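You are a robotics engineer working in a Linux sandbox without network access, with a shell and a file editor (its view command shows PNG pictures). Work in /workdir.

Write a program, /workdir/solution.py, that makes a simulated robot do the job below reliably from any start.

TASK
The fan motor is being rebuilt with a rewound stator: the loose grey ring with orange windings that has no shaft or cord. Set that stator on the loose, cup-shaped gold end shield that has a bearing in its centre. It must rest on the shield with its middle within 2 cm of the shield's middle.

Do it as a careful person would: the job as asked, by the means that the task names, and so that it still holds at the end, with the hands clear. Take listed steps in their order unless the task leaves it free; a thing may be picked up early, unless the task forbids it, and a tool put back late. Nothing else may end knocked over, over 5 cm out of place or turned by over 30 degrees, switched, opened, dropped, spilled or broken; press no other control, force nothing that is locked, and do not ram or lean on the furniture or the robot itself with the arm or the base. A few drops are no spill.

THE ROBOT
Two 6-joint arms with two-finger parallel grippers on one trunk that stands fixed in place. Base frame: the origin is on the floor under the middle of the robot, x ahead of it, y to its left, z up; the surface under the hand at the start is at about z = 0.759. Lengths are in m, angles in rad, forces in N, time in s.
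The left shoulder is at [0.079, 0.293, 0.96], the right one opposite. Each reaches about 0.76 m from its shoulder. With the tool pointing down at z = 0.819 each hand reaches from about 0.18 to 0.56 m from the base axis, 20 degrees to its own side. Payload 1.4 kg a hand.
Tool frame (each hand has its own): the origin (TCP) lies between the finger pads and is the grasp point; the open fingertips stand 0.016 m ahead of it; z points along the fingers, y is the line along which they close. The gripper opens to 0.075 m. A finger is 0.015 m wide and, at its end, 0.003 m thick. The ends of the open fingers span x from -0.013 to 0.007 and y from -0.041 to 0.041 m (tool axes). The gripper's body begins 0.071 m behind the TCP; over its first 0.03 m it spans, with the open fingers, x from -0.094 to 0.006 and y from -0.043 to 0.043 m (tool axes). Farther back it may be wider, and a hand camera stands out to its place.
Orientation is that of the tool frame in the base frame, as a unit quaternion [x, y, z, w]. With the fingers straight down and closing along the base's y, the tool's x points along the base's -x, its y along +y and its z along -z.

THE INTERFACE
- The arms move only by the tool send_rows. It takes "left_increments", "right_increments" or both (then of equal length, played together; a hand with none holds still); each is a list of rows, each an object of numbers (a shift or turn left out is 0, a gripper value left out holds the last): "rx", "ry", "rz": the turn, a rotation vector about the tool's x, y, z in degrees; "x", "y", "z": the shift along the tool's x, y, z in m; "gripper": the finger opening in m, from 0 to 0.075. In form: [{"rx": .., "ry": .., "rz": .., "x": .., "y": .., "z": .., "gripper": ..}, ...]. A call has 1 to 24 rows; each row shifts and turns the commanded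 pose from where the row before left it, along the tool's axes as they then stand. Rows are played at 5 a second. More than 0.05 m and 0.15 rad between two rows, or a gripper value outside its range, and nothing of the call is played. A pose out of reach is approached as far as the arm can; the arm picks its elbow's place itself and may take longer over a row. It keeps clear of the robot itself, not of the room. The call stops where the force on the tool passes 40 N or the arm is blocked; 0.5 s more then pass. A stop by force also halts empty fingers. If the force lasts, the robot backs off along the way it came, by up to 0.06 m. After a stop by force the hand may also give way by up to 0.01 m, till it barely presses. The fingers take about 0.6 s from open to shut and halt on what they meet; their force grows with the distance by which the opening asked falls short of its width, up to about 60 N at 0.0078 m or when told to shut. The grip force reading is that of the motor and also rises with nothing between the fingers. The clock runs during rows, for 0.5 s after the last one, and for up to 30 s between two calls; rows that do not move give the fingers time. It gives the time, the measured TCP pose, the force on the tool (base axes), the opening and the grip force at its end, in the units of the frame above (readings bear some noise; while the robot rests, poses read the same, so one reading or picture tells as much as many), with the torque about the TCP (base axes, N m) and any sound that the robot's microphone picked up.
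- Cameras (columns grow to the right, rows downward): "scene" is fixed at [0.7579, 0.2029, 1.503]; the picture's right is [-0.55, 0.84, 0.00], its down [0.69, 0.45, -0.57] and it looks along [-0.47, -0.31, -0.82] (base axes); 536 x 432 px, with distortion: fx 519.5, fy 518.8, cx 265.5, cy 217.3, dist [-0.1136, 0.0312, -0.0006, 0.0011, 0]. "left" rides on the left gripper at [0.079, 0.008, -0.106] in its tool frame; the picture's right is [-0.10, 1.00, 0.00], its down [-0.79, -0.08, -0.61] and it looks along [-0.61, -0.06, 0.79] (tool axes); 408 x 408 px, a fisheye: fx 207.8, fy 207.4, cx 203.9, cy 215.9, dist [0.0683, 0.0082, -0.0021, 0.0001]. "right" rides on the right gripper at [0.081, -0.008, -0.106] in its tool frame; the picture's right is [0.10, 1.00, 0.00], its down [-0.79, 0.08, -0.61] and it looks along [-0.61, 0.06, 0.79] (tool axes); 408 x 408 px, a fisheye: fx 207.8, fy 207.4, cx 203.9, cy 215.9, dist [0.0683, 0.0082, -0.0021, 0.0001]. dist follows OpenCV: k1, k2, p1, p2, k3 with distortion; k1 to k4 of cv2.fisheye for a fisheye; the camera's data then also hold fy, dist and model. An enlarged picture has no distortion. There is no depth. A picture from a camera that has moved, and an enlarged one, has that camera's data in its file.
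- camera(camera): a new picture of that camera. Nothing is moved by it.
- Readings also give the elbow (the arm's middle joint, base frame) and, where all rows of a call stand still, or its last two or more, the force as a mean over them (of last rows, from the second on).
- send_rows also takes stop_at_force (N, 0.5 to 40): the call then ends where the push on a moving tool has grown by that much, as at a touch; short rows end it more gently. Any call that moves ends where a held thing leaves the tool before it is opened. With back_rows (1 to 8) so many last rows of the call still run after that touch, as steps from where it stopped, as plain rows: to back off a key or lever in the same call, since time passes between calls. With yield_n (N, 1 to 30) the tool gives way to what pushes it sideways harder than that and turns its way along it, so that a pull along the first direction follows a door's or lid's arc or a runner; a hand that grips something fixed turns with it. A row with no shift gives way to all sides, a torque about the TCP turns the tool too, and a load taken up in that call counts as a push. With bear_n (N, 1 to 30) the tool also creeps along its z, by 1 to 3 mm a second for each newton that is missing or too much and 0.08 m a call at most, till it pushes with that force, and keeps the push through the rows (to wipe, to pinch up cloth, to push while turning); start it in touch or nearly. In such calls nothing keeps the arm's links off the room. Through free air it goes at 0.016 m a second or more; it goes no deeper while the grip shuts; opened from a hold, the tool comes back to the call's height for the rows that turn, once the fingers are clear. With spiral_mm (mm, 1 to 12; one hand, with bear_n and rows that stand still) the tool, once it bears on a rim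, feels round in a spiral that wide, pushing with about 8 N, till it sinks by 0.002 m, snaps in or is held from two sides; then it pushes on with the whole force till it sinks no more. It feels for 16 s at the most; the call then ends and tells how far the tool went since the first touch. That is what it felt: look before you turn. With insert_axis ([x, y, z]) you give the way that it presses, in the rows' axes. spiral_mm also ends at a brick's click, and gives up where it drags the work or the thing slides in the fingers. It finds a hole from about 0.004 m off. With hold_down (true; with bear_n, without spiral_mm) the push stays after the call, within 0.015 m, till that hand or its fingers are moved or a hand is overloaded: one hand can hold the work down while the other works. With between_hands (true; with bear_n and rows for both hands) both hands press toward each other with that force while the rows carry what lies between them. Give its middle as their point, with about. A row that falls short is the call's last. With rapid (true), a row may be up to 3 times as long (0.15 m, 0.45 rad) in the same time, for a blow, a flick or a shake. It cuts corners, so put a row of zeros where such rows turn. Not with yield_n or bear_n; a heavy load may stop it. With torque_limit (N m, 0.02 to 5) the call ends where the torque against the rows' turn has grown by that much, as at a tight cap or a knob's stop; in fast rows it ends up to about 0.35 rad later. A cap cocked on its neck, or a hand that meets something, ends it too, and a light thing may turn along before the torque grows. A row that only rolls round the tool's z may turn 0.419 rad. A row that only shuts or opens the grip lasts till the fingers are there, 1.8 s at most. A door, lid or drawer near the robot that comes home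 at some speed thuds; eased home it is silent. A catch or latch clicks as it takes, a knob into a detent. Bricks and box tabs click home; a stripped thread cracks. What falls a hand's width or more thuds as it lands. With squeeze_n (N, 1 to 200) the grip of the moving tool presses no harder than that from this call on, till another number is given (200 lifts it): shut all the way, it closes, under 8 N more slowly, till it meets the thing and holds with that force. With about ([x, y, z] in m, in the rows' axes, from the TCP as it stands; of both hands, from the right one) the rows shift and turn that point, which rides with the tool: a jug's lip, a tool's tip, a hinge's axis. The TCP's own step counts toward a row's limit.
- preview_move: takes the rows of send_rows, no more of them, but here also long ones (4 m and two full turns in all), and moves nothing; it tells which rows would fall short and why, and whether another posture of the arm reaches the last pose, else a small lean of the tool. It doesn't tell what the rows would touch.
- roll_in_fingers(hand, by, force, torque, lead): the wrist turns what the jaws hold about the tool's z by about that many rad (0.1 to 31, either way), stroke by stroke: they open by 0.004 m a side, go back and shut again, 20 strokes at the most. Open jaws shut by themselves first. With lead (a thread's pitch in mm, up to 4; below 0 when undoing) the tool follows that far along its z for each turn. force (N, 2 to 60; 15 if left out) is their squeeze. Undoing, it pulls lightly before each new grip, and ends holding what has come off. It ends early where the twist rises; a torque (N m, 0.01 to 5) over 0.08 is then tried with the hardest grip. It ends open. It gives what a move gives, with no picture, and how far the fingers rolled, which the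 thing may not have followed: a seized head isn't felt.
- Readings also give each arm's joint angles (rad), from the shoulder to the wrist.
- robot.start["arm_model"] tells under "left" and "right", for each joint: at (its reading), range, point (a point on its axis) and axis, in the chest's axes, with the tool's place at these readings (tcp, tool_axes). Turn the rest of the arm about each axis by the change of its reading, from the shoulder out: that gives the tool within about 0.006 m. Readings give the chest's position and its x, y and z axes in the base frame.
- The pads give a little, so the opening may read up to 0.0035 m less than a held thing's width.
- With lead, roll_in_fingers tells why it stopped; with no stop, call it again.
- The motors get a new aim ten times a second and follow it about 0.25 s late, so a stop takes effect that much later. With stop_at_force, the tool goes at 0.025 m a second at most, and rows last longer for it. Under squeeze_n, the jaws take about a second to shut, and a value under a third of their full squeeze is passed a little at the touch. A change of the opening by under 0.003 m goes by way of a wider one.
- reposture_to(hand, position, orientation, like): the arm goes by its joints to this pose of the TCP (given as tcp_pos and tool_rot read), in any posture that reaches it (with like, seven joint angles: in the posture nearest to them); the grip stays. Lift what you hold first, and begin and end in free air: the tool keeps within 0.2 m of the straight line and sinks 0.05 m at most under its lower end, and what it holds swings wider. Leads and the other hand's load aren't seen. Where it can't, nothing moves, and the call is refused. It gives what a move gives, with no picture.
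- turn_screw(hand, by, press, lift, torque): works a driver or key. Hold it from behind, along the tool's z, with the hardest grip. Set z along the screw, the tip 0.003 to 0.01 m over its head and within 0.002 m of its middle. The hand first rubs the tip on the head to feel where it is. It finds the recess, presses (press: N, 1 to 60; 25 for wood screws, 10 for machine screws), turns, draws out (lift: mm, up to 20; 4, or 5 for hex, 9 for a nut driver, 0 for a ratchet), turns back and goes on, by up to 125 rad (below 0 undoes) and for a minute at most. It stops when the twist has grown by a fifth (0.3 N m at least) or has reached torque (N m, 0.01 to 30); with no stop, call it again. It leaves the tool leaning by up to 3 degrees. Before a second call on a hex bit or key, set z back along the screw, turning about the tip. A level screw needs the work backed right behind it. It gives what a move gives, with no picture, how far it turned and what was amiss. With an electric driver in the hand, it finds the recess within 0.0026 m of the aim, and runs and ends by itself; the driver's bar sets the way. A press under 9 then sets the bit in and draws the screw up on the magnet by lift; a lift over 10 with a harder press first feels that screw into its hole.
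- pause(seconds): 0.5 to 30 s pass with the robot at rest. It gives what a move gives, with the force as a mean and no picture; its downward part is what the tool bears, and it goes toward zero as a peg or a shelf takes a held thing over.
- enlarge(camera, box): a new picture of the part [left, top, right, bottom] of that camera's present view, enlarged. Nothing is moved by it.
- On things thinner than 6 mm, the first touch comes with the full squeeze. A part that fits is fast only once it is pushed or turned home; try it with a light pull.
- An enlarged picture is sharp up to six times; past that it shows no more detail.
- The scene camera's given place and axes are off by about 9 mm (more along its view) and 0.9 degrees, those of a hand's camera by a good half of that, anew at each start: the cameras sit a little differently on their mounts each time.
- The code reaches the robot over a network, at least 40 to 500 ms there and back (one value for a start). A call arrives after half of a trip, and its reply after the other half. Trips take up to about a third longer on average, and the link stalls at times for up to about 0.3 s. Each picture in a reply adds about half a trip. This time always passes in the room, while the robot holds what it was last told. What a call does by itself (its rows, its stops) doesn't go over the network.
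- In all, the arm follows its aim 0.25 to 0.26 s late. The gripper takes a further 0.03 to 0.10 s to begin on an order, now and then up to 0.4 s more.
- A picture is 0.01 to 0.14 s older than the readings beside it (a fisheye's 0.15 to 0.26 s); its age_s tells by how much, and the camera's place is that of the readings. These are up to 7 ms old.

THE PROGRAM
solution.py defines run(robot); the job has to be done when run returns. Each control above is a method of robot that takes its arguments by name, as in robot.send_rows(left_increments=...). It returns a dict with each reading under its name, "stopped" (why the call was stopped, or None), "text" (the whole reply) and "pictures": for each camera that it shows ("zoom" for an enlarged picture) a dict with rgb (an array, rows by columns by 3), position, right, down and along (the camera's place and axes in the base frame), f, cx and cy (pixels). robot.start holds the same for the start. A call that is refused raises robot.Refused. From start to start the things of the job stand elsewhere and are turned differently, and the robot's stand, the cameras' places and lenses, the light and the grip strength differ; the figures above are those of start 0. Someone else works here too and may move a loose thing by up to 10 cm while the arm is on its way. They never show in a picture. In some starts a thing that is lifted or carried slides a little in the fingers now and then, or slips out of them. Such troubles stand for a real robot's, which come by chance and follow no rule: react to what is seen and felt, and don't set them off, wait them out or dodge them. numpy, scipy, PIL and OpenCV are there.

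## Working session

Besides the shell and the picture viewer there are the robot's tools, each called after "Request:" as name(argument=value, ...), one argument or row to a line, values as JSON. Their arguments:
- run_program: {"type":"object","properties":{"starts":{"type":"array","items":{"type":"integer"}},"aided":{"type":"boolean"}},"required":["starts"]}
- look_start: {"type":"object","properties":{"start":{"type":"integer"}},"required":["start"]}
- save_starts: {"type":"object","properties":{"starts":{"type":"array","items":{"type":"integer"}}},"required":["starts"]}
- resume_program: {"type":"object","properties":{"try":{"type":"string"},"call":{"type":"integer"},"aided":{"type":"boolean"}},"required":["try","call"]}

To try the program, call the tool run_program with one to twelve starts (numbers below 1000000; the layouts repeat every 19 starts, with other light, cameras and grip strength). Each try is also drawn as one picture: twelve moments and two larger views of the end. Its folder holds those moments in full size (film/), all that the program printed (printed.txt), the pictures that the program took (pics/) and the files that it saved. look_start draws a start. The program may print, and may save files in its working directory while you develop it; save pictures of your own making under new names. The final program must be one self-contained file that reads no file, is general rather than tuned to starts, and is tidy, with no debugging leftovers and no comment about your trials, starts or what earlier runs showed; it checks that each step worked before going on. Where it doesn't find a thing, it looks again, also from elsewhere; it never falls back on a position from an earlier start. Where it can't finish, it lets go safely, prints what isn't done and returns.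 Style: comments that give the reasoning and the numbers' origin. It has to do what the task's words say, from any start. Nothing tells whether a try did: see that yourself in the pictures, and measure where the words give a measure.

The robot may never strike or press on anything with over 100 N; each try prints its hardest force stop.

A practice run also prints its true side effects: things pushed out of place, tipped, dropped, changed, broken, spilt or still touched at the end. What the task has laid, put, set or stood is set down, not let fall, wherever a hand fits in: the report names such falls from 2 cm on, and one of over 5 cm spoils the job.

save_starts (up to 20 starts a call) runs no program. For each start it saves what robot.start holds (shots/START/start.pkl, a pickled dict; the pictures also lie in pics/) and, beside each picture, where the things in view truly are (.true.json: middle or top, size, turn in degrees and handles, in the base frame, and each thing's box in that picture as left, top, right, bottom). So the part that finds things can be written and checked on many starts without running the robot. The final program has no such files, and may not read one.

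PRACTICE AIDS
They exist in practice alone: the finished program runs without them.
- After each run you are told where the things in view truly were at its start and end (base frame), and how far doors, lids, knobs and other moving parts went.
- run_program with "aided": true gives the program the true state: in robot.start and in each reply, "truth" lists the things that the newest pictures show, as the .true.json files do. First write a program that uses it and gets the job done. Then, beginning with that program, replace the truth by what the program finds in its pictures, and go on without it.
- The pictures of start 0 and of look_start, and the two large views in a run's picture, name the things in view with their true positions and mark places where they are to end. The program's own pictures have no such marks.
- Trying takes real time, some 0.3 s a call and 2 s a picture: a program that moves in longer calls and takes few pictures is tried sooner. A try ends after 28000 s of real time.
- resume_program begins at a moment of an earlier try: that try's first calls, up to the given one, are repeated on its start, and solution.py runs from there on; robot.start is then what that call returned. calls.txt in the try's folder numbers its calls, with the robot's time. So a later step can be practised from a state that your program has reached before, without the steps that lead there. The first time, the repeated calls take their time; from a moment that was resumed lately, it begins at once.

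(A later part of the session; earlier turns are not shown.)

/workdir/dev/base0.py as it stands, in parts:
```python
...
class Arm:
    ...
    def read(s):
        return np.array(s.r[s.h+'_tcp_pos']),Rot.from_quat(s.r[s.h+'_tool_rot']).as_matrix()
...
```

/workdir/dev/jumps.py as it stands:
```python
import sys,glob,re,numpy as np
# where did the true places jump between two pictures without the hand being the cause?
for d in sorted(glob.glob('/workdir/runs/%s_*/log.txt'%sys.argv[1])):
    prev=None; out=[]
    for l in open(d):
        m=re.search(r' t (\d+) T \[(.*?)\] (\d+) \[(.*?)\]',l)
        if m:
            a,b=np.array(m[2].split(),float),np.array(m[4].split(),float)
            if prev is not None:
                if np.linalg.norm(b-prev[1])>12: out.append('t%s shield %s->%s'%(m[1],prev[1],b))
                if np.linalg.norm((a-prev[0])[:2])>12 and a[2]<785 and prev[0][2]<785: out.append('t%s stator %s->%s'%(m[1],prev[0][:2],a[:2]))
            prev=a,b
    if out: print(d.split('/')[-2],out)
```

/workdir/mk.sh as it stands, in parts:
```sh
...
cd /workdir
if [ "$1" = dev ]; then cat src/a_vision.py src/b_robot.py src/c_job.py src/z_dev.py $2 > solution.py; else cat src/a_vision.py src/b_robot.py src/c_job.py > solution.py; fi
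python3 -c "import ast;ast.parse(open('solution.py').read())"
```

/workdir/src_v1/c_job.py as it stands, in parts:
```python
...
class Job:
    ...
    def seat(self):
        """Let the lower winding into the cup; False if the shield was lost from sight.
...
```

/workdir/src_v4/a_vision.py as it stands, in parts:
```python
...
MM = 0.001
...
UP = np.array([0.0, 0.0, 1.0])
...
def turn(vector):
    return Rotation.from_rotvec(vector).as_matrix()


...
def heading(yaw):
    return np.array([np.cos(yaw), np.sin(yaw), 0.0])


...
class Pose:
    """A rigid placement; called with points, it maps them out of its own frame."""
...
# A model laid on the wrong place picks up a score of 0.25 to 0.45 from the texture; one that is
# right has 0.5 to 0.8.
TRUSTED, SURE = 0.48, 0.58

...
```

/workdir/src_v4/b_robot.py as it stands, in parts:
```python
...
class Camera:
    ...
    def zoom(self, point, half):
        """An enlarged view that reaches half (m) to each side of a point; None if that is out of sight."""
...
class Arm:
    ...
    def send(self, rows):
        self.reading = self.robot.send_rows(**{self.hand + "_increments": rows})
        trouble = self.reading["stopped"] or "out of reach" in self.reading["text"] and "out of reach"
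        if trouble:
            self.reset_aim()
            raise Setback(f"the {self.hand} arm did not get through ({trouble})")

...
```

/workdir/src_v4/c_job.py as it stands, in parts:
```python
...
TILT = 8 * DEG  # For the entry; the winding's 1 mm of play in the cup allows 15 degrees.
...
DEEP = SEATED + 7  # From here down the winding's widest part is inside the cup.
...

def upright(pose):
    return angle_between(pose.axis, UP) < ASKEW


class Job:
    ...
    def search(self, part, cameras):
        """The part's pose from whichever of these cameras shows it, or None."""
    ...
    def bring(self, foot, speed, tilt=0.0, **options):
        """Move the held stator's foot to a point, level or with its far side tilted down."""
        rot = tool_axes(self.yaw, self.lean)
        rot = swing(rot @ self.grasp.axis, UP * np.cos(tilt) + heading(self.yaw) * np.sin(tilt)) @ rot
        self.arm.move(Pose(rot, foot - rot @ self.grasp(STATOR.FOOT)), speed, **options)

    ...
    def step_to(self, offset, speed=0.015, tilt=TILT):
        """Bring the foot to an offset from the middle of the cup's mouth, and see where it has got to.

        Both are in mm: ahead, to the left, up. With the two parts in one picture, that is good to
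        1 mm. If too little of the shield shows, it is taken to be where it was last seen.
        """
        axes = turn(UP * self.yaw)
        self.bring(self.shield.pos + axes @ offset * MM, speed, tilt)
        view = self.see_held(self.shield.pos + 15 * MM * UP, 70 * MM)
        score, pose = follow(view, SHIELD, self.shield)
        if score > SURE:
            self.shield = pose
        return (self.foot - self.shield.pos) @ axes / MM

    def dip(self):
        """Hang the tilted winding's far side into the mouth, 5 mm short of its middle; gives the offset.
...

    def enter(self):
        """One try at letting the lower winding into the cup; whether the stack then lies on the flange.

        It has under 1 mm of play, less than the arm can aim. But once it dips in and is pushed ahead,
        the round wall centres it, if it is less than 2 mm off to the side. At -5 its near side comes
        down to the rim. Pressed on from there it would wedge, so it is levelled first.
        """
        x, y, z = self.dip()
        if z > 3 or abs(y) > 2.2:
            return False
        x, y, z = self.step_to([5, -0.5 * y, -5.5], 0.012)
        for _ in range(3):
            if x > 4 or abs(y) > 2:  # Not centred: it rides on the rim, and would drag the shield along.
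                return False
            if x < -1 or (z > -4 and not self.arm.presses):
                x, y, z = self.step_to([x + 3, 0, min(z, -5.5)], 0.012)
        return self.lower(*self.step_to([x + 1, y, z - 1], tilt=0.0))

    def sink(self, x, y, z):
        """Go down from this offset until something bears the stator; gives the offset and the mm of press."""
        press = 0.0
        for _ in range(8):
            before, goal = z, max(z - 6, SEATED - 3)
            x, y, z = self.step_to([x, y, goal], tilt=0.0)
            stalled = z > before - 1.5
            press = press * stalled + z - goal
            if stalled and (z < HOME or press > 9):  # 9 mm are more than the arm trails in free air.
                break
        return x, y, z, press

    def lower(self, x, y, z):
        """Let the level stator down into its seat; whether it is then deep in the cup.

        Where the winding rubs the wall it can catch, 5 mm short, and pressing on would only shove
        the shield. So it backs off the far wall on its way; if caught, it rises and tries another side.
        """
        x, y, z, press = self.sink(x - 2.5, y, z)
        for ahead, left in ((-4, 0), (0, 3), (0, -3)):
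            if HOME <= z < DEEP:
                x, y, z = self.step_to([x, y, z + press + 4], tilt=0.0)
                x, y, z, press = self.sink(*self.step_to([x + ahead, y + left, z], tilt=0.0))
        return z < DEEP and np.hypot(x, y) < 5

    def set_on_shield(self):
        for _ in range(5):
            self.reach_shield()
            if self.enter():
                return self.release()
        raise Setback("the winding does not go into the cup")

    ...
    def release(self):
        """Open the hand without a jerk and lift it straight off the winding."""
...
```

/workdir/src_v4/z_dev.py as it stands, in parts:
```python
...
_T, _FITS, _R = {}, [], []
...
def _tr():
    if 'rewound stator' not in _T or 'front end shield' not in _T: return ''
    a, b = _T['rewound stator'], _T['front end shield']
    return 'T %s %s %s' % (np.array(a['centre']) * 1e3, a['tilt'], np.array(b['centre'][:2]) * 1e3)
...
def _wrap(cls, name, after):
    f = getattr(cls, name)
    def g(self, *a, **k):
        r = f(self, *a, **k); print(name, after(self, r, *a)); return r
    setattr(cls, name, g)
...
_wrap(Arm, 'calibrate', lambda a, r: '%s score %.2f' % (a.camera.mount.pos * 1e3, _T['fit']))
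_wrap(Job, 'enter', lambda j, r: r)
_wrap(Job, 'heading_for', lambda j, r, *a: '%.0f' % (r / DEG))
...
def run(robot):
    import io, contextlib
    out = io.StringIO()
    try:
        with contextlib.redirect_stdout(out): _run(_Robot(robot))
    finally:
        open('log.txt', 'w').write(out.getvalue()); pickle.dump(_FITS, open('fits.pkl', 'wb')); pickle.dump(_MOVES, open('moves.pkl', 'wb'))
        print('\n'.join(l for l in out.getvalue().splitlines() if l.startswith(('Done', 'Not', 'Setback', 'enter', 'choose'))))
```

```bash
cd /workdir; python3 dev/jumps.py 031; grep -v '^step_to' runs/031_start999003/log.txt | cut -c1-170 | sed -n 1,45p; for d in runs/031_*; do echo $d $(grep -c step_to $d/log.txt) $(grep -E 'track stator' $d/log.txt | awk '{print $4}' | sort -n | head -1) $(grep -E 'locate shield' $d/log.txt | awk '{print $4}' | tr '\n' ' ') / $(grep -E 'locate stator' $d/log.txt | awk '{print $4}' | tr '\n' ' '); done
```

```text
   #0 locate stator 0.66 at [620.  -92.4 792.7] moved [ 4.  -2.4 10.7] tilt 0 cpu 0.7 t 0 T [ 625. -107.  782.] 0 [359. 123.]
   #1 locate shield 0.62 at [325.8 120.  786.1] moved [ 3.8 12.   3.1] tilt 4 cpu 0.6 t 6 T [ 625. -107.  782.] 0 [359. 123.]
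choose_posture right lean 48 yaw 21
calibrate [  81.4  -14.4 -107. ] score 0.71
   #2 locate stator 0.70 at [ 623.8 -120.8  772.8] moved [  7.5 -31.6  -9.2] tilt 4 cpu 0.8 t 16 T [ 625. -107.  782.] 0 [359. 123.]
choose_posture right lean 44 yaw 18
calibrate [  78.8  -12.6 -102.9] score 0.89
   #3 locate stator 0.60 at [ 631.2 -111.9  772.9] moved [1.8 1.5 0.8] tilt 0 cpu 0.7 t 22 T [ 625. -107.  782.] 0 [359. 123.]
   #4 track stator 0.68 at [ 629.6 -109.5  773.1] moved [-1.8  2.8  0.2] tilt 0 cpu 0.1 t 28 T [ 625. -107.  782.] 0 [359. 123.]
   #5 track stator 0.69 at [ 629.7 -109.3  773.2] moved [0.1 0.3 0.1] tilt 0 cpu 0.1 t 32 T [ 625. -107.  782.] 0 [359. 123.]
   #6 track stator 0.70 at [ 630.1 -110.1  773. ] moved [ 0.4 -1.1  0. ] tilt 0 cpu 0.1 t 35 T [ 625. -108.  782.] 0 [359. 123.]
see_held off [ 0.3  0.1 -0.6] turned 0.1 opening 61.5
   #7 track stator 0.76 at [ 631.  -109.4  812.1] moved [ 0.  -0.   0.1] tilt 0 cpu 0.2 t 40 T [ 625. -108.  820.] 0 [359. 123.]
see_held off [ 0.3  0.1 -0.6] turned 0.0 opening 61.5
heading_for 30
   #8 track stator 0.77 at [529.6 -30.8 807.7] moved [-0.2 -0.  -5.1] tilt 0 cpu 0.1 t 44 T [524. -28. 815.] 1 [359. 123.]
see_held off [3.9 0.  3. ] turned 0.2 opening 61.1
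heading_for 43
   #9 track stator 0.76 at [428.4  46.6 809.5] moved [ 0.1  0.  -3.8] tilt 1 cpu 0.1 t 49 T [421.  52. 816.] 1 [359. 123.]
Setback: the stator has slid in the fingers.
set_down [439.   56.7 751. ]
   #10 locate stator 0.60 at [436.7  55.2 774.1] moved [ 6.7  7.2 -7.9] tilt 0 cpu 0.7 t 72 T [429.  60. 782.] 0 [359. 123.]
   #11 locate shield 0.65 at [364.1 113.3 776.1] moved [ 3.1 -3.7 -6.9] tilt 0 cpu 0.6 t 76 T [429.  60. 782.] 0 [359. 123.]
choose_posture right lean 36 yaw 43
calibrate [  78.8  -12.6 -102.9] score 0.84
   #12 locate stator 0.59 at [435.4  53.5 776.3] moved [ 4.1  4.5 -5.7] tilt 1 cpu 0.8 t 83 T [429.  60. 782.] 0 [359. 123.]
   #13 track stator 0.67 at [435.8  52.8 776.4] moved [-0.4  0.1  0.1] tilt 0 cpu 0.2 t 89 T [429.  60. 782.] 0 [359. 123.]
   #14 track stator 0.69 at [435.6  52.9 776.4] moved [-0.3  0.3  0.1] tilt 0 cpu 0.1 t 93 T [429.  60. 782.] 0 [359. 123.]
   #15 track stator 0.71 at [435.7  52.9 776.3] moved [-0.1 -0.5 -0.3] tilt 0 cpu 0.1 t 96 T [429.  60. 782.] 0 [359. 123.]
see_held off [2.1 0.1 1.1] turned 0.1 opening 61.5
   #16 track stator 0.76 at [436.6  53.4 812.2] moved [ 0.1  0.1 -2.9] tilt 1 cpu 0.1 t 100 T [429.  60. 817.] 1 [359. 123.]
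see_held off [3.9 0.1 3.4] turned 0.9 opening 60.9
heading_for 53
   #17 track stator 0.74 at [386.4 137.7 816.1] moved [ 0.3  0.3 -0.4] tilt 0 cpu 0.1 t 106 T [379. 144. 819.] 0 [359. 123.]
see_held off [ 3.8 -0.   3.9] turned 0.9 opening 60.9
   #18 locate shield 0.59 at [368.2 115.4 780.3] moved [ 5.  10.5 -2.7] tilt 1 cpu 0.7 t 106 T [379. 144. 819.] 0 [359. 123.]
   #19 track stator 0.75 at [366.7 113.8 817. ] moved [-0.2 -0.2  0.5] tilt 8 cpu 0.1 t 111 T [359. 122. 818.] 8 [359. 123.]
see_held off [3.9 0.1 3.4] turned 1.0 opening 60.9
   #20 follow shield 0.63 at [366.6 114.5 782.8] moved [-1.9 -0.4  2.4] tilt 1 cpu 0.2 t 111 T [359. 122. 818.] 8 [359. 123.]
   #21 track stator 0.74 at [366.3 113.5 808.3] moved [-0. -0. -0.] tilt 8 cpu 0.1 t 115 T [359. 122. 810.] 7 [359. 123.]
see_held off [3.9 0.  3.4] turned 0.9 opening 60.9
   #22 follow shield 0.60 at [365.8 114.4 782.8] moved [-0.8 -0.1  0. ] tilt 1 cpu 0.1 t 115 T [359. 122. 810.] 7 [359. 123.]
   #23 track stator 0.73 at [363.5 113.1 804.6] moved [-0.  -0.   0.1] tilt 8 cpu 0.1 t 118 T [357. 121. 806.] 8 [359. 123.]
see_held off [3.9 0.  3.3] turned 0.9 opening 60.9
   #24 follow shield 0.62 at [365.8 115.1 782.7] moved [ 0.   0.7 -0.1] tilt 1 cpu 0.1 t 118 T [357. 121. 806.] 8 [359. 123.]
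runs/031_start1001 7 0.56 0.69 0.68 / 0.70 0.66
runs/031_start12345 9 0.68 0.67 0.67 / 0.65 0.71
runs/031_start123457 8 0.67 0.70 0.68 / 0.64 0.70
runs/031_start250010 9 0.59 0.72 0.63 0.66 / 0.73 0.63
runs/031_start2503 10 0.64 0.67 0.62 / 0.76 0.69
runs/031_start40404 10 0.64 0.74 0.73 / 0.77 0.64
runs/031_start500017 8 0.58 0.68 0.68 / 0.70 0.67
runs/031_start65001 10 0.58 0.69 0.60 0.55 / 0.72 0.68 0.65
runs/031_start750033 7 0.66 0.70 0.61 0.69 / 0.67 0.65 0.67
runs/031_start7777 9 0.63 0.70 0.75 / 0.76 0.65
runs/031_start999003 8 0.63 0.62 0.65 0.59 / 0.66 0.70 0.60 0.60 0.59
runs/031_start99998 9 0.63 0.73 0.67 / 0.75 0.56 0.57
```

```bash
cd /workdir; cat > dev/e62.py <<'E'
import re,glob,numpy as np
S=[]
for f in sorted(glob.glob('runs/02[3-9]_start*/log.txt')+glob.glob('runs/03*_start*/log.txt')):
    seq=[]
    for l in open(f).read().splitlines():
        m=re.search(r'follow shield ([\d.]+)',l)
        if m: seq.append(float(m[1]))
        if l.startswith('enter') and seq:
            S.append((f.split('/')[1],'True' in l,seq)); seq=[]
print(len(S))
a=np.concatenate([s for _,_,s in S]); print(np.percentile(a,[0,1,2,5,10,25,50]))
for n,ok,s in S:
    if min(s)<.5 or s[-1]<.58: print(n,ok,' '.join('%.0f'%(100*v) for v in s))
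E
python3 dev/e62.py
```

```text
91
[0.   0.55 0.56 0.59 0.6  0.63 0.67]
023_start147 True 0 61 63 62 66 65 65 65 68
023_start147 True 0 59 64 64 64 65 65 67 64 70 70
023_start147 True 0 62 64 65 62 63 73 66
029_start129 False 64 65 64 62 62 62 28
```

```bash
cd /workdir; grep -n -B14 -A14 'not in the fingers\|cannot be made out' runs/025_start155/log.txt | cut -c1-170 | head -70
```

```text
(no output)
```

```bash
cd /workdir; grep -n -B10 -A16 'Setback' runs/025_start155/log.txt | cut -c1-170 | head -70; grep -h Setback runs/02[3-9]*/log.txt runs/03*/log.txt | sort | uniq -c
```

```text
16-   #8 track stator 0.68 at [ 537.  -201.7  818.3] moved [ 0.1 -0.  -0. ] tilt 0 cpu 0.2 t 50 T [ 534. -202.  819.] 0 [369. 151.]
17-see_held off [ 0.5 -0.1 -0.8] turned 0.2 opening 62.7
18-heading_for 28
19-   #9 track stator 0.65 at [490.2 -72.  820.6] moved [-0.7 -0.1 -0.7] tilt 1 cpu 0.1 t 57 T [487. -73. 821.] 0 [369. 151.]
20-see_held off [ 1.4 -0.  -0.8] turned 0.2 opening 62.3
21-heading_for 43
22-   #10 track stator 0.67 at [437.8  55.  814.2] moved [ 0.1 -0.2 -0.3] tilt 1 cpu 0.1 t 62 T [437.  51. 813.] 2 [369. 151.]
23-see_held off [ 1.7 -0.1 -0.6] turned 0.2 opening 61.5
24-heading_for 56
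25-   #11 track stator 0.67 at [414.2 220.5 805.6] moved [  0.3   0.6 -13.5] tilt 4 cpu 0.8 t 67 T [414. 214. 801.] 4 [369. 151.]
26:Setback: the stator has slid in the fingers.
27-heading_for 47
28-heading_for 37
29-heading_for 24
30-heading_for 12
31-set_down [ 534.5 -200.9  786.3]
32-   #12 locate stator 0.69 at [420.   78.  786.5] moved [ 5.  -3.   4.5] tilt 1 cpu 0.5 t 100 T [422.  87. 782.] 0 [368. 152.]
33-   #13 locate shield 0.60 at [369.1 140.9 790.1] moved [ 8.1 -9.1  7.1] tilt 0 cpu 0.6 t 100 T [422.  87. 782.] 0 [368. 152.]
34-choose_posture right lean 44 yaw 47
35-calibrate [ 74.9  -7.6 -93.5] score 0.74
36-   #14 locate stator 0.61 at [423.2  91.3 782.5] moved [7.4 9.7 0.5] tilt 1 cpu 0.7 t 111 T [422.  87. 782.] 0 [368. 152.]
37-   #15 track stator 0.65 at [424.9  88.8 783.9] moved [ 0.4 -0.3  1.5] tilt 1 cpu 0.1 t 117 T [422.  87. 782.] 0 [368. 152.]
38-   #16 track stator 0.68 at [422.4  90.5 783.4] moved [-2.1  1.5 -0.5] tilt 0 cpu 0.1 t 121 T [422.  87. 782.] 0 [368. 152.]
39-   #17 track stator 0.67 at [423.4  90.  783.4] moved [ 1.5 -1.2 -0. ] tilt 0 cpu 0.2 t 125 T [423.  86. 782.] 0 [368. 152.]
40-see_held off [-0.4 -0.   0.9] turned 0.5 opening 61.3
41-   #18 track stator 0.68 at [425.8  91.7 823.9] moved [-0.1  0.1  0. ] tilt 1 cpu 0.1 t 130 T [425.  88. 821.] 1 [368. 152.]
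42-see_held off [-0.4  0.1  0.9] turned 0.5 opening 61.3
--
64-see_held off [-0.5 -0.2  1.1] turned 0.7 opening 61.3
65-   #30 follow shield 0.68 at [367.6 156.1 787.8] moved [-2.4  1.8  0.8] tilt 0 cpu 0.1 t 154 T [367. 150. 806.] 8 [368. 152.]
66-step_to [-6.1  0.   0.6] -> [-4.8 -0.2 -0.1] true [-5.4 -0.3  0. ] F [2.6, 3.5, -5.0] elbow 1.43
67-   #31 track stator 0.63 at [374.1 165.9 812.7] moved [-0.   0.2 -0.2] tilt 7 cpu 0.1 t 158 T [375. 162. 809.] 7 [369. 153.]
68-see_held off [-0.5 -0.   1.4] turned 0.5 opening 61.3
69-   #32 follow shield 0.67 at [367.7 155.9 787.2] moved [ 0.1 -0.2 -0.7] tilt 0 cpu 0.2 t 158 T [375. 162. 809.] 7 [369. 153.]
70-step_to [ 5.   0.1 -5.5] -> [9.  0.5 2.7] true [8.  0.1 3. ] F [-3.9, -5.0, -2.5] elbow 1.35
71-enter False
72-heading_for 56
73-   #33 track stator 0.66 at [389.4 185.  814.7] moved [-0.1 -0.8 -6.8] tilt 3 cpu 0.2 t 166 T [387. 183. 811.] 2 [369. 153.]
74:Setback: the stator has slid in the fingers.
75-heading_for 46
76-set_down [440.6  89.1 760.5]
77-   #34 locate stator 0.70 at [433.9  76.3 786.6] moved [ 3.9 -1.7  4.6] tilt 1 cpu 0.6 t 190 T [436.  85. 782.] 0 [369. 153.]
78-   #35 locate shield 0.65 at [369.7 140.8 790.2] moved [26.7 -6.2  7.2] tilt 0 cpu 0.6 t 190 T [436.  85. 782.] 0 [369. 153.]
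79-choose_posture right lean 44 yaw 46
80-calibrate [ 75.2  -7.7 -93.7] score 0.77
81-   #36 locate stator 0.64 at [436.4  86.9 782.5] moved [6.7 7.  0.5] tilt 1 cpu 1.2 t 200 T [436.  85. 782.] 0 [369. 153.]
82-   #37 track stator 0.69 at [438.3  86.4 783.1] moved [ 0.4 -0.7  0.5] tilt 0 cpu 0.1 t 206 T [436.  85. 782.] 0 [369. 153.]
83-   #38 track stator 0.66 at [437.4  87.1 783.1] moved [-0.8  0.6 -0.1] tilt 0 cpu 0.1 t 209 T [436.  85. 782.] 0 [369. 153.]
84-   #39 track stator 0.67 at [437.8  86.8 783. ] moved [ 0.6 -0.5  0. ] tilt 0 cpu 0.2 t 212 T [437.  85. 782.] 0 [369. 153.]
85-see_held off [ 0.7 -0.1  0.8] turned 0.1 opening 61.4
86-   #40 track stator 0.66 at [438.   87.6 821.8] moved [-0. -0.  0.] tilt 0 cpu 0.1 t 218 T [436.  85. 819.] 0 [369. 153.]
87-see_held off [ 0.7 -0.1  0.7] turned 0.1 opening 61.4
88-heading_for 56
89-   #41 track stator 0.68 at [384.1 180.2 814.5] moved [ 0.4 -0.1 -4.8] tilt 1 cpu 0.1 t 223 T [383. 176. 811.] 1 [369. 153.]
90-see_held off [ 3.8 -0.7  4.4] turned 0.7 opening 61.0
     24 Setback: row 1 steps farther than a row can; nothing moved.
      1 Setback: the right arm did not get through (out of reach).
      1 Setback: the right arm does not reach on with this grip.
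      5 Setback: the stator does not lie flat in the end shield.
      9 Setback: the stator has slid in the fingers.
```

```bash
cd /workdir; python3 - <<'E'
p='src/c_job.py'; s=open(p).read()
s=s.replace('''def upright(pose):''','''class Miss(Exception):
    """The winding has not gone into the cup; it is lifted out and aimed anew."""


def upright(pose):''')
s=s.replace('''        if score > SURE:
            self.shield = pose
        return (self.foot''','''        if score > SURE:
            self.shield = pose
        elif 0 < score < ABSENT:
            raise Miss
        return (self.foot''')
a=s.index("    def enter(self):"); b=s.index("    def sink(self")
s=s[:a]+'''    def enter(self):
        """Let the lower winding into the cup until it is past the rim all round; gives the offset.

        It has under 1 mm of play, less than the arm can aim. But once it dips in and is pushed ahead,
        the round wall centres it, if it is no more than 2 mm off to the side. At -5 its near side
        comes down to the rim. Pressed on from there it would wedge, so it is levelled first.
        """
        x, y, z = self.dip()
        if z > 3 or abs(y) > 2.2:
            raise Miss
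        x, y, z = self.step_to([5, -0.5 * y, -5.5], 0.012)
        for _ in range(3):
            if x > 4 or abs(y) > 2:  # Not centred: it rides on the rim, and would drag the shield along.
                raise Miss
            if x < -1 or (z > -4 and not self.arm.presses):
                x, y, z = self.step_to([x + 3, 0, min(z, -5.5)], 0.012)
        return self.step_to([x + 1, y, z - 1], tilt=0.0)

'''+s[b:]
s=s.replace('''"""Let the level stator down into its seat; whether it is then deep in the cup.''','''"""Let the level stator down from this offset into its seat.''')
s=s.replace('''        return z < DEEP and np.hypot(x, y) < 5
''','''        if z > DEEP or np.hypot(x, y) > 5:
            raise Miss
''')
s=s.replace('''            if self.enter():
                return self.release()
''','''            with suppress(Miss):
                self.lower(*self.enter())
                return self.release()
''')
open(p,'w').write(s)
p='src/a_vision.py'; s=open(p).read()
s=s.replace('''# right has 0.5 to 0.8.
TRUSTED, SURE = 0.48, 0.58''','''# right has 0.5 to 0.8.
ABSENT, TRUSTED, SURE = 0.4, 0.48, 0.58''')
open(p,'w').write(s)
p='src/z_dev.py'; s=open(p).read()
s=s.replace("_wrap(Job, 'enter', lambda j, r: r)","""def _wrapmiss(name):
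    f = getattr(Job, name)
    def g(self, *a):
        try: r = f(self, *a)
        except Miss: print('enter False in', name); raise
        if name == 'lower': print('enter True')
        return r
    setattr(Job, name, g)
_wrapmiss('enter'); _wrapmiss('lower')""")
s=s.replace("'enter', 'choose'","'enter', 'choose', 'TEST'")
open(p,'w').write(s)
E
cat > src/x_drop.py <<'E'

# forced slip-outs near the shield, and a shield that is gone once the hand is over it
_reach = Job.reach_shield
def _drop(self):
    _reach(self)
    if _T.get('dropped'): return
    _T['dropped'] = True
    rng = np.random.default_rng(int(self.scene.lens['rgb'].sum()))
    axes = turn(UP * self.yaw)
    if rng.uniform() < GONE_SHARE:
        d = heading(self.yaw + rng.choice([-1, 1]) * rng.uniform(1, 2)) * rng.uniform(.03, .09)
        print('TEST shield believed off by', d * 1e3); self.shield = Pose(self.shield.rot, self.shield.pos + d); return
    r, a = rng.choice([5, 12, 20, 30, 40, 40, 50, 60]), rng.uniform(0, 6.28)
    off = np.r_[r * np.cos(a), r * np.sin(a), 14]
    self.bring(self.shield.pos + axes @ off * MM, .05, TILT * (r < 25))
    self.arm.send([{'gripper': .075}, {}, {}]); self.arm.send([{'gripper': 0.}, {}])
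    self.arm.camera.zoom(self.shield.pos, .07)
    print('TEST dropped at', off, 'opening %.1f' % (self.arm.opening * 1e3), _tr())
Job.reach_shield = _drop
GONE_SHARE = .2
E
./mk.sh dev src/x_drop.py
```

```text
(no output)
```

Request:
run_program(
  starts=[1102,1103,1104,1106,1108,1110,1112,1115,1117,1118],
  aided=true,
)

```text
start 1102: the program ran to its end; ended at 129 s after 93 calls; force stops 0; side effects: none; picture: runs/032_start1102/film.png
truly, at the start (base frame, m): rewound stator middle [0.558, -0.098, 0.782], turned 14.0 degrees; front end shield middle [0.45, 0.059, 0.771], turned 143.0 degrees; long self-tapping screw middle [0.58, 0.169, 0.763], turned -109.0 degrees; left front guard clip middle [0.464, 0.453, 0.838], turned to 90.0 degrees (shut 0.0, open 90.0); worn bearing middle [0.52, 0.367, 0.763], turned -45.0 degrees; motor screw middle [0.617, 0.188, 0.763], turned 138.0 degrees; plain yoke clamp middle [0.629, 0.175, 0.763], turned 67.0 degrees; motor cover middle [0.55, 0.46, 0.865], turned 42.0 degrees
truly, at the end (base frame, m): rewound stator middle [0.451, 0.062, 0.79], turned 35.0 degrees; front end shield middle [0.451, 0.061, 0.771], turned 141.0 degrees; long self-tapping screw middle [0.58, 0.169, 0.763], turned -109.0 degrees; motor screw middle [0.617, 0.188, 0.763], turned 138.0 degrees; plain yoke clamp middle [0.629, 0.175, 0.763], turned 67.0 degrees; worn bearing middle [0.52, 0.367, 0.763], turned -45.0 degrees; left front guard clip middle [0.464, 0.453, 0.838], turned to 90.0 degrees (shut 0.0, open 90.0); green motor lead middle [0.792, 0.221, 0.768]; cross-head screwdriver middle [0.832, 0.164, 0.771], turned 88.0 degrees; steel-bushed yoke clamp middle [0.838, 0.056, 0.763], turned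 5.0 degrees; motor cover middle [0.55, 0.46, 0.865], turned 42.0 degrees; rear end shield middle [0.769, 0.328, 0.797], turned -46.0 degrees; wound stator middle [0.791, 0.305, 0.797], turned -46.0 degrees; rotor shaft middle [0.794, 0.303, 0.797], turned to 0.0 degrees (shut 0.0, open 360.0); motor cowl middle [0.597, 0.464, 0.815], turned -50.0 degrees
truly, parts that move: left front guard clip turns from 0 (shut) to 90 (open) degrees: 90 at the start, 90 to 90 on the way, 90 at the end; meter switch turns from 0 (shut) to 90 (open) degrees: 0 at the start, 0 to 0 on the way, 0 at the end; rotor shaft turns from 0 (shut) to 360 (open) degrees: 0 at the start, 0 to 0 on the way, 0 at the end; right front guard clip turns from 0 (shut) to 90 (open) degrees: 90 at the start, 90 to 90 on the way, 90 at the end
choose_posture right lean 40 yaw 23
TEST shield believed off by [-43.4  54.5   0. ]
enter False in enter
enter True
Done: the stator rests in the end shield, 1 mm off its middle.

start 1103: the program ran to its end; ended at 121 s after 110 calls; force stops 0; side effects: none; picture: runs/032_start1103/film.png
truly, at the start (base frame, m): rewound stator middle [0.268, -0.387, 0.782], turned 124.0 degrees; front end shield middle [0.309, -0.171, 0.771], turned -149.0 degrees; left front guard clip middle [0.648, 0.042, 0.838], turned to 90.0 degrees (shut 0.0, open 90.0); plain yoke clamp middle [0.568, -0.271, 0.763], turned 22.0 degrees; worn bearing middle [0.627, -0.058, 0.763], turned -90.0 degrees; motor screw middle [0.569, -0.253, 0.763], turned 93.0 degrees
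truly, at the end (base frame, m): rewound stator middle [0.306, -0.171, 0.79], turned -180.0 degrees; front end shield middle [0.306, -0.171, 0.771], turned -148.0 degrees; long self-tapping screw middle [0.529, -0.24, 0.763], turned -154.0 degrees; motor screw middle [0.569, -0.253, 0.763], turned 93.0 degrees; plain yoke clamp middle [0.568, -0.271, 0.763], turned 22.0 degrees; worn bearing middle [0.627, -0.058, 0.763], turned -90.0 degrees; left front guard clip middle [0.648, 0.042, 0.838], turned to 90.0 degrees (shut 0.0, open 90.0); motor cover middle [0.714, -0.014, 0.865], turned -3.0 degrees
truly, parts that move: left front guard clip turns from 0 (shut) to 90 (open) degrees: 90 at the start, 90 to 90 on the way, 90 at the end
choose_posture right lean 20 yaw -53
choose_posture right lean 20 yaw -24
TEST dropped at [-0.7  5.  14. ] opening 0.0 T [ 308. -175.  801.] 17 [ 304. -173.]
Setback: the stator is not in the fingers.
choose_posture right lean 20 yaw 28
enter True
Done: the stator rests in the end shield, 0 mm off its middle.

start 1104: the program ran to its end; ended at 226 s after 161 calls; force stops 0; side effects: none; picture: runs/032_start1104/film.png
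truly, at the start (base frame, m): rewound stator middle [0.625, -0.107, 0.782], turned 2.0 degrees; front end shield middle [0.359, 0.123, 0.771], turned -68.0 degrees; long self-tapping screw middle [0.615, 0.204, 0.763], turned -109.0 degrees; plain yoke clamp middle [0.664, 0.21, 0.763], turned 67.0 degrees; worn bearing middle [0.555, 0.402, 0.763], turned -45.0 degrees; left front guard clip middle [0.499, 0.488, 0.838], turned to 90.0 degrees (shut 0.0, open 90.0)
truly, at the end (base frame, m): rewound stator middle [0.36, 0.126, 0.79], turned 46.0 degrees; front end shield middle [0.36, 0.126, 0.771], turned -67.0 degrees; long self-tapping screw middle [0.615, 0.204, 0.763], turned -109.0 degrees; motor screw middle [0.652, 0.224, 0.763], turned 138.0 degrees; plain yoke clamp middle [0.664, 0.21, 0.763], turned 67.0 degrees; worn bearing middle [0.555, 0.402, 0.763], turned -45.0 degrees; left front guard clip middle [0.499, 0.488, 0.838], turned to 90.0 degrees (shut 0.0, open 90.0); motor cover middle [0.585, 0.495, 0.865], turned 42.0 degrees
truly, parts that move: left front guard clip turns from 0 (shut) to 90 (open) degrees: 90 at the start, 90 to 90 on the way, 90 at the end; meter switch turns from 0 (shut) to 90 (open) degrees: 0 at the start, 0 to 0 on the way, 0 at the end; right front guard clip turns from 0 (shut) to 90 (open) degrees: 90 at the start, 90 to 90 on the way, 90 at the end
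choose_posture right lean 40 yaw 21
choose_posture right lean 44 yaw 18
TEST dropped at [ -1.3 -11.9  14. ] opening 0.0 T [366. 122. 802.] 21 [360. 123.]
Setback: the stator is not in the fingers.
choose_posture right lean 40 yaw 53
choose_posture right lean 40 yaw 51
Setback: the stator is not between the fingers.
choose_posture right lean 44 yaw 54
choose_posture right lean 44 yaw 52
enter True
Done: the stator rests in the end shield, 3 mm off its middle.

start 1106: the program ran to its end; ended at 160 s after 112 calls; force stops 0; side effects: none; picture: runs/032_start1106/film.png
truly, at the start (base frame, m): rewound stator middle [0.274, -0.399, 0.782], turned 143.0 degrees; front end shield middle [0.248, -0.113, 0.771], turned 42.0 degrees; plain yoke clamp middle [0.568, -0.271, 0.763], turned 22.0 degrees; steel-bushed yoke clamp middle [0.632, -0.504, 0.763], turned -40.0 degrees
truly, at the end (base frame, m): rewound stator middle [0.251, -0.112, 0.79], turned -153.0 degrees; front end shield middle [0.251, -0.112, 0.771], turned 43.0 degrees; long self-tapping screw middle [0.529, -0.241, 0.763], turned -154.0 degrees; motor screw middle [0.569, -0.253, 0.763], turned 93.0 degrees; plain yoke clamp middle [0.568, -0.271, 0.763], turned 22.0 degrees
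truly, parts that move: meter switch turns from 0 (shut) to 90 (open) degrees: 0 at the start, 0 to 0 on the way, 0 at the end
choose_posture right lean 20 yaw -24
TEST dropped at [-11.5  -3.6  14. ] opening 0.1 T [ 250. -115.  802.] 17 [ 249. -113.]
Setback: the stator is not in the fingers.
choose_posture right lean 20 yaw 47
enter True
Done: the stator rests in the end shield, 1 mm off its middle.

start 1108: the program ran to its end; ended at 900 s after 2234 calls; force stops 0; side effects: none; picture: runs/032_start1108/film.png
truly, at the start (base frame, m): rewound stator middle [0.374, -0.421, 0.782], turned -112.0 degrees; front end shield middle [0.27, -0.202, 0.771], turned 132.0 degrees; long self-tapping screw middle [0.529, -0.24, 0.763], turned -154.0 degrees
truly, at the end (base frame, m): rewound stator middle [0.218, -0.165, 0.794], turned -78.0 degrees; front end shield middle [0.27, -0.202, 0.771], turned 132.0 degrees
truly, parts that move: rotor shaft turns from 0 (shut) to 360 (open) degrees: 0 at the start, 0 to 0 on the way, 0 at the end
choose_posture right lean 20 yaw -17
choose_posture right lean 20 yaw -21
TEST dropped at [-16.5  57.7  14. ] opening 0.1 T [ 218. -165.  794.] 28 [ 270. -202.]
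Setback: the stator is not in the fingers.
Setback: the stator is out of reach.
Setback: the stator is out of reach.
Setback: the stator is out of reach.
Setback: the stator is out of reach.
Setback: the stator is out of reach.
choose_posture right lean -10 yaw 24
Setback: the right arm did not get through (out of reach).
choose_posture right lean -10 yaw 23
Setback: the right arm did not get through (out of reach).
choose_posture left lean 44 yaw -117
choose_posture left lean 44 yaw -84
Setback: the left arm did not get through (out of reach).
choose_posture left lean 48 yaw -102
choose_posture left lean 48 yaw -84
Setback: the left arm did not get through (out of reach).
choose_posture left lean 36 yaw -102
choose_posture left lean 40 yaw -117
choose_posture left lean 36 yaw -84
Setback: the left arm did not get through (out of reach).
choose_posture right lean -10 yaw 23
Setback: the right arm did not get through (out of reach).
Not done: the stator is not seated on the end shield, as the right arm did not get through (out of reach).

start 1110: the program ran to its end; ended at 128 s after 107 calls; force stops 0; side effects: none; picture: runs/032_start1110/film.png
truly, at the start (base frame, m): rewound stator middle [0.232, -0.461, 0.782], turned 141.0 degrees; front end shield middle [0.339, -0.056, 0.771], turned -50.0 degrees; left front guard clip middle [0.648, 0.042, 0.838], turned to 90.0 degrees (shut 0.0, open 90.0); worn bearing middle [0.627, -0.058, 0.763], turned -90.0 degrees; steel-bushed yoke clamp middle [0.632, -0.504, 0.763], turned -40.0 degrees; cross-head screwdriver middle [0.705, -0.422, 0.771], turned 43.0 degrees; meter switch middle [0.516, -0.76, 0.782], turned to 0.0 degrees (shut 0.0, open 90.0); motor cover middle [0.714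, -0.014, 0.865], turned -3.0 degrees
truly, at the end (base frame, m): rewound stator middle [0.341, -0.053, 0.79], turned -93.0 degrees; front end shield middle [0.341, -0.053, 0.771], turned -48.0 degrees; long self-tapping screw middle [0.529, -0.241, 0.763], turned -154.0 degrees; worn bearing middle [0.627, -0.058, 0.763], turned -90.0 degrees; motor screw middle [0.569, -0.253, 0.763], turned 93.0 degrees; plain yoke clamp middle [0.568, -0.271, 0.763], turned 22.0 degrees; motor cover middle [0.714, -0.014, 0.865], turned -3.0 degrees; fibre spacer middle [0.67, -0.265, 0.761], turned -115.0 degrees; motor cowl middle [0.75, -0.045, 0.815], turned -95.0 degrees; right front guard clip middle [0.754, -0.128, 0.815], turned to 90.0 degrees (shut 0.0, open 90.0)
truly, parts that move: left front guard clip turns from 0 (shut) to 90 (open) degrees: 90 at the start, 90 to 90 on the way, 90 at the end; meter switch turns from 0 (shut) to 90 (open) degrees: 0 at the start, 0 to 0 on the way, 0 at the end; right front guard clip turns from 0 (shut) to 90 (open) degrees: 90 at the start, 90 to 90 on the way, 90 at the end
choose_posture right lean 20 yaw -42
choose_posture right lean 20 yaw -73
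TEST shield believed off by [-14.4  82.8   0. ]
enter False in enter
enter True
Done: the stator rests in the end shield, 1 mm off its middle.

start 1112: the program ran to its end; ended at 134 s after 95 calls; force stops 0; side effects: none; picture: runs/032_start1112/film.png
truly, at the start (base frame, m): rewound stator middle [0.525, -0.15, 0.782], turned -46.0 degrees; front end shield middle [0.457, -0.005, 0.771], turned -10.0 degrees
truly, at the end (base frame, m): rewound stator middle [0.461, -0.004, 0.79], turned -30.0 degrees; front end shield middle [0.46, -0.004, 0.771], turned -11.0 degrees; plain yoke clamp middle [0.699, 0.175, 0.763], turned 67.0 degrees
truly, parts that move: left front guard clip turns from 0 (shut) to 90 (open) degrees: 90 at the start, 90 to 90 on the way, 90 at the end
choose_posture right lean 32 yaw 19
TEST shield believed off by [-18.2  86.3   0. ]
enter False in enter
enter True
Done: the stator rests in the end shield, 1 mm off its middle.

start 1115: the program ran to its end; ended at 132 s after 107 calls; force stops 0; side effects: none; picture: runs/032_start1115/film.png
truly, at the start (base frame, m): rewound stator middle [0.456, -0.07, 0.782], turned -48.0 degrees; front end shield middle [0.414, 0.11, 0.771], turned -16.0 degrees; worn bearing middle [0.519, 0.367, 0.763], turned -45.0 degrees; left front guard clip middle [0.464, 0.453, 0.838], turned to 90.0 degrees (shut 0.0, open 90.0); plain yoke clamp middle [0.629, 0.175, 0.763], turned 67.0 degrees; motor cover middle [0.55, 0.46, 0.865], turned 42.0 degrees
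truly, at the end (base frame, m): rewound stator middle [0.416, 0.109, 0.79], turned -31.0 degrees; front end shield middle [0.415, 0.109, 0.771], turned -15.0 degrees; long self-tapping screw middle [0.579, 0.169, 0.763], turned -109.0 degrees; motor screw middle [0.616, 0.189, 0.763], turned 138.0 degrees; plain yoke clamp middle [0.629, 0.175, 0.763], turned 67.0 degrees; worn bearing middle [0.519, 0.367, 0.763], turned -45.0 degrees; motor cover middle [0.55, 0.46, 0.865], turned 42.0 degrees; motor screw middle [0.645, 0.394, 0.763], turned 148.0 degrees; right front guard clip middle [0.659, 0.408, 0.815], turned to 90.0 degrees (shut 0.0, open 90.0); motor screw middle [0.664, 0.388, 0.763], turned -22.0 degrees; motor cowl middle [0.597, 0.464, 0.815], turned -50.0 degrees; green motor lead middle [0.792, 0.221, 0.768]; rear end shield middle [0.769, 0.328, 0.797], turned -46.0 degrees; cross-head screwdriver middle [0.832, 0.165, 0.771], turned 88.0 degrees; wound stator middle [0.79, 0.305, 0.797], turned -46.0 degrees; rotor shaft middle [0.793, 0.303, 0.797], turned to 0.0 degrees (shut 0.0, open 360.0)
truly, parts that move: left front guard clip turns from 0 (shut) to 90 (open) degrees: 90 at the start, 90 to 90 on the way, 90 at the end; rotor shaft turns from 0 (shut) to 360 (open) degrees: 0 at the start, 0 to 0 on the way, 0 at the end; right front guard clip turns from 0 (shut) to 90 (open) degrees: 90 at the start, 90 to 90 on the way, 90 at the end
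choose_posture left lean 36 yaw -43
TEST dropped at [-22.8 -19.5  14. ] opening 0.0 T [384. 106. 806.] 1 [414. 110.]
Setback: the stator is not in the fingers.
choose_posture left lean 20 yaw -32
enter True
Done: the stator rests in the end shield, 1 mm off its middle.

start 1117: the program ran to its end; ended at 134 s after 129 calls; force stops 0; side effects: none; picture: runs/032_start1117/film.png
truly, at the start (base frame, m): rewound stator middle [0.561, -0.097, 0.782], turned 175.0 degrees; front end shield middle [0.439, -0.056, 0.771], turned 83.0 degrees
truly, at the end (base frame, m): rewound stator middle [0.444, -0.054, 0.79], turned -173.0 degrees; front end shield middle [0.443, -0.054, 0.771], turned 83.0 degrees; plain yoke clamp middle [0.629, 0.175, 0.763], turned 67.0 degrees; left front guard clip middle [0.464, 0.453, 0.838], turned to 90.0 degrees (shut 0.0, open 90.0)
truly, parts that move: left front guard clip turns from 0 (shut) to 90 (open) degrees: 90 at the start, 90 to 90 on the way, 90 at the end; meter switch turns from 0 (shut) to 90 (open) degrees: 0 at the start, 0 to 0 on the way, 0 at the end
choose_posture right lean 40 yaw 20
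choose_posture right lean 36 yaw 23
TEST dropped at [ 23.7 -18.4  14. ] opening 0.1 T [465. -51. 806.] 0 [439. -56.]
Setback: the stator is not in the fingers.
choose_posture right lean 24 yaw 37
choose_posture right lean 24 yaw 32
enter True
Done: the stator rests in the end shield, 1 mm off its middle.

start 1118: the program ran to its end; ended at 162 s after 120 calls; force stops 0; side effects: none; picture: runs/032_start1118/film.png
truly, at the start (base frame, m): rewound stator middle [0.483, -0.083, 0.782], turned 155.0 degrees; front end shield middle [0.38, 0.218, 0.771], turned -130.0 degrees; left front guard clip middle [0.499, 0.488, 0.838], turned to 90.0 degrees (shut 0.0, open 90.0); worn bearing middle [0.555, 0.402, 0.763], turned -45.0 degrees; motor cover middle [0.585, 0.495, 0.865], turned 42.0 degrees; plain yoke clamp middle [0.664, 0.211, 0.763], turned 67.0 degrees
truly, at the end (base frame, m): rewound stator middle [0.385, 0.218, 0.79], turned 176.0 degrees; front end shield middle [0.384, 0.218, 0.771], turned -135.0 degrees; worn bearing middle [0.555, 0.402, 0.763], turned -45.0 degrees; left front guard clip middle [0.499, 0.488, 0.838], turned to 90.0 degrees (shut 0.0, open 90.0); plain yoke clamp middle [0.664, 0.211, 0.763], turned 67.0 degrees; motor cover middle [0.585, 0.495, 0.865], turned 42.0 degrees; motor cowl middle [0.633, 0.5, 0.815], turned -50.0 degrees; rear fan guard middle [0.621, 0.565, 0.835], turned -44.0 degrees; fan yoke middle [0.622, 0.562, 0.817], turned -6.0 degrees; fan propeller middle [0.699, 0.553, 0.841], turned 17.0 degrees; front fan guard middle [0.633, 0.568, 0.785], turned -48.0 degrees
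truly, parts that move: left front guard clip turns from 0 (shut) to 90 (open) degrees: 90 at the start, 90 to 90 on the way, 90 at the end; rotor shaft turns from 0 (shut) to 360 (open) degrees: 0 at the start, 0 to 0 on the way, 0 at the end; right front guard clip turns from 0 (shut) to 90 (open) degrees: 90 at the start, 90 to 90 on the way, 90 at the end
choose_posture left lean 40 yaw -40
choose_posture left lean 40 yaw -43
TEST dropped at [11.7 -2.7 14. ] opening 0.4 T [381. 217. 804.] 22 [380. 218.]
Setback: the stator is not in the fingers.
choose_posture left lean 20 yaw -12
choose_posture left lean 20 yaw -15
enter True
Done: the stator rests in the end shield, 2 mm off its middle.
```

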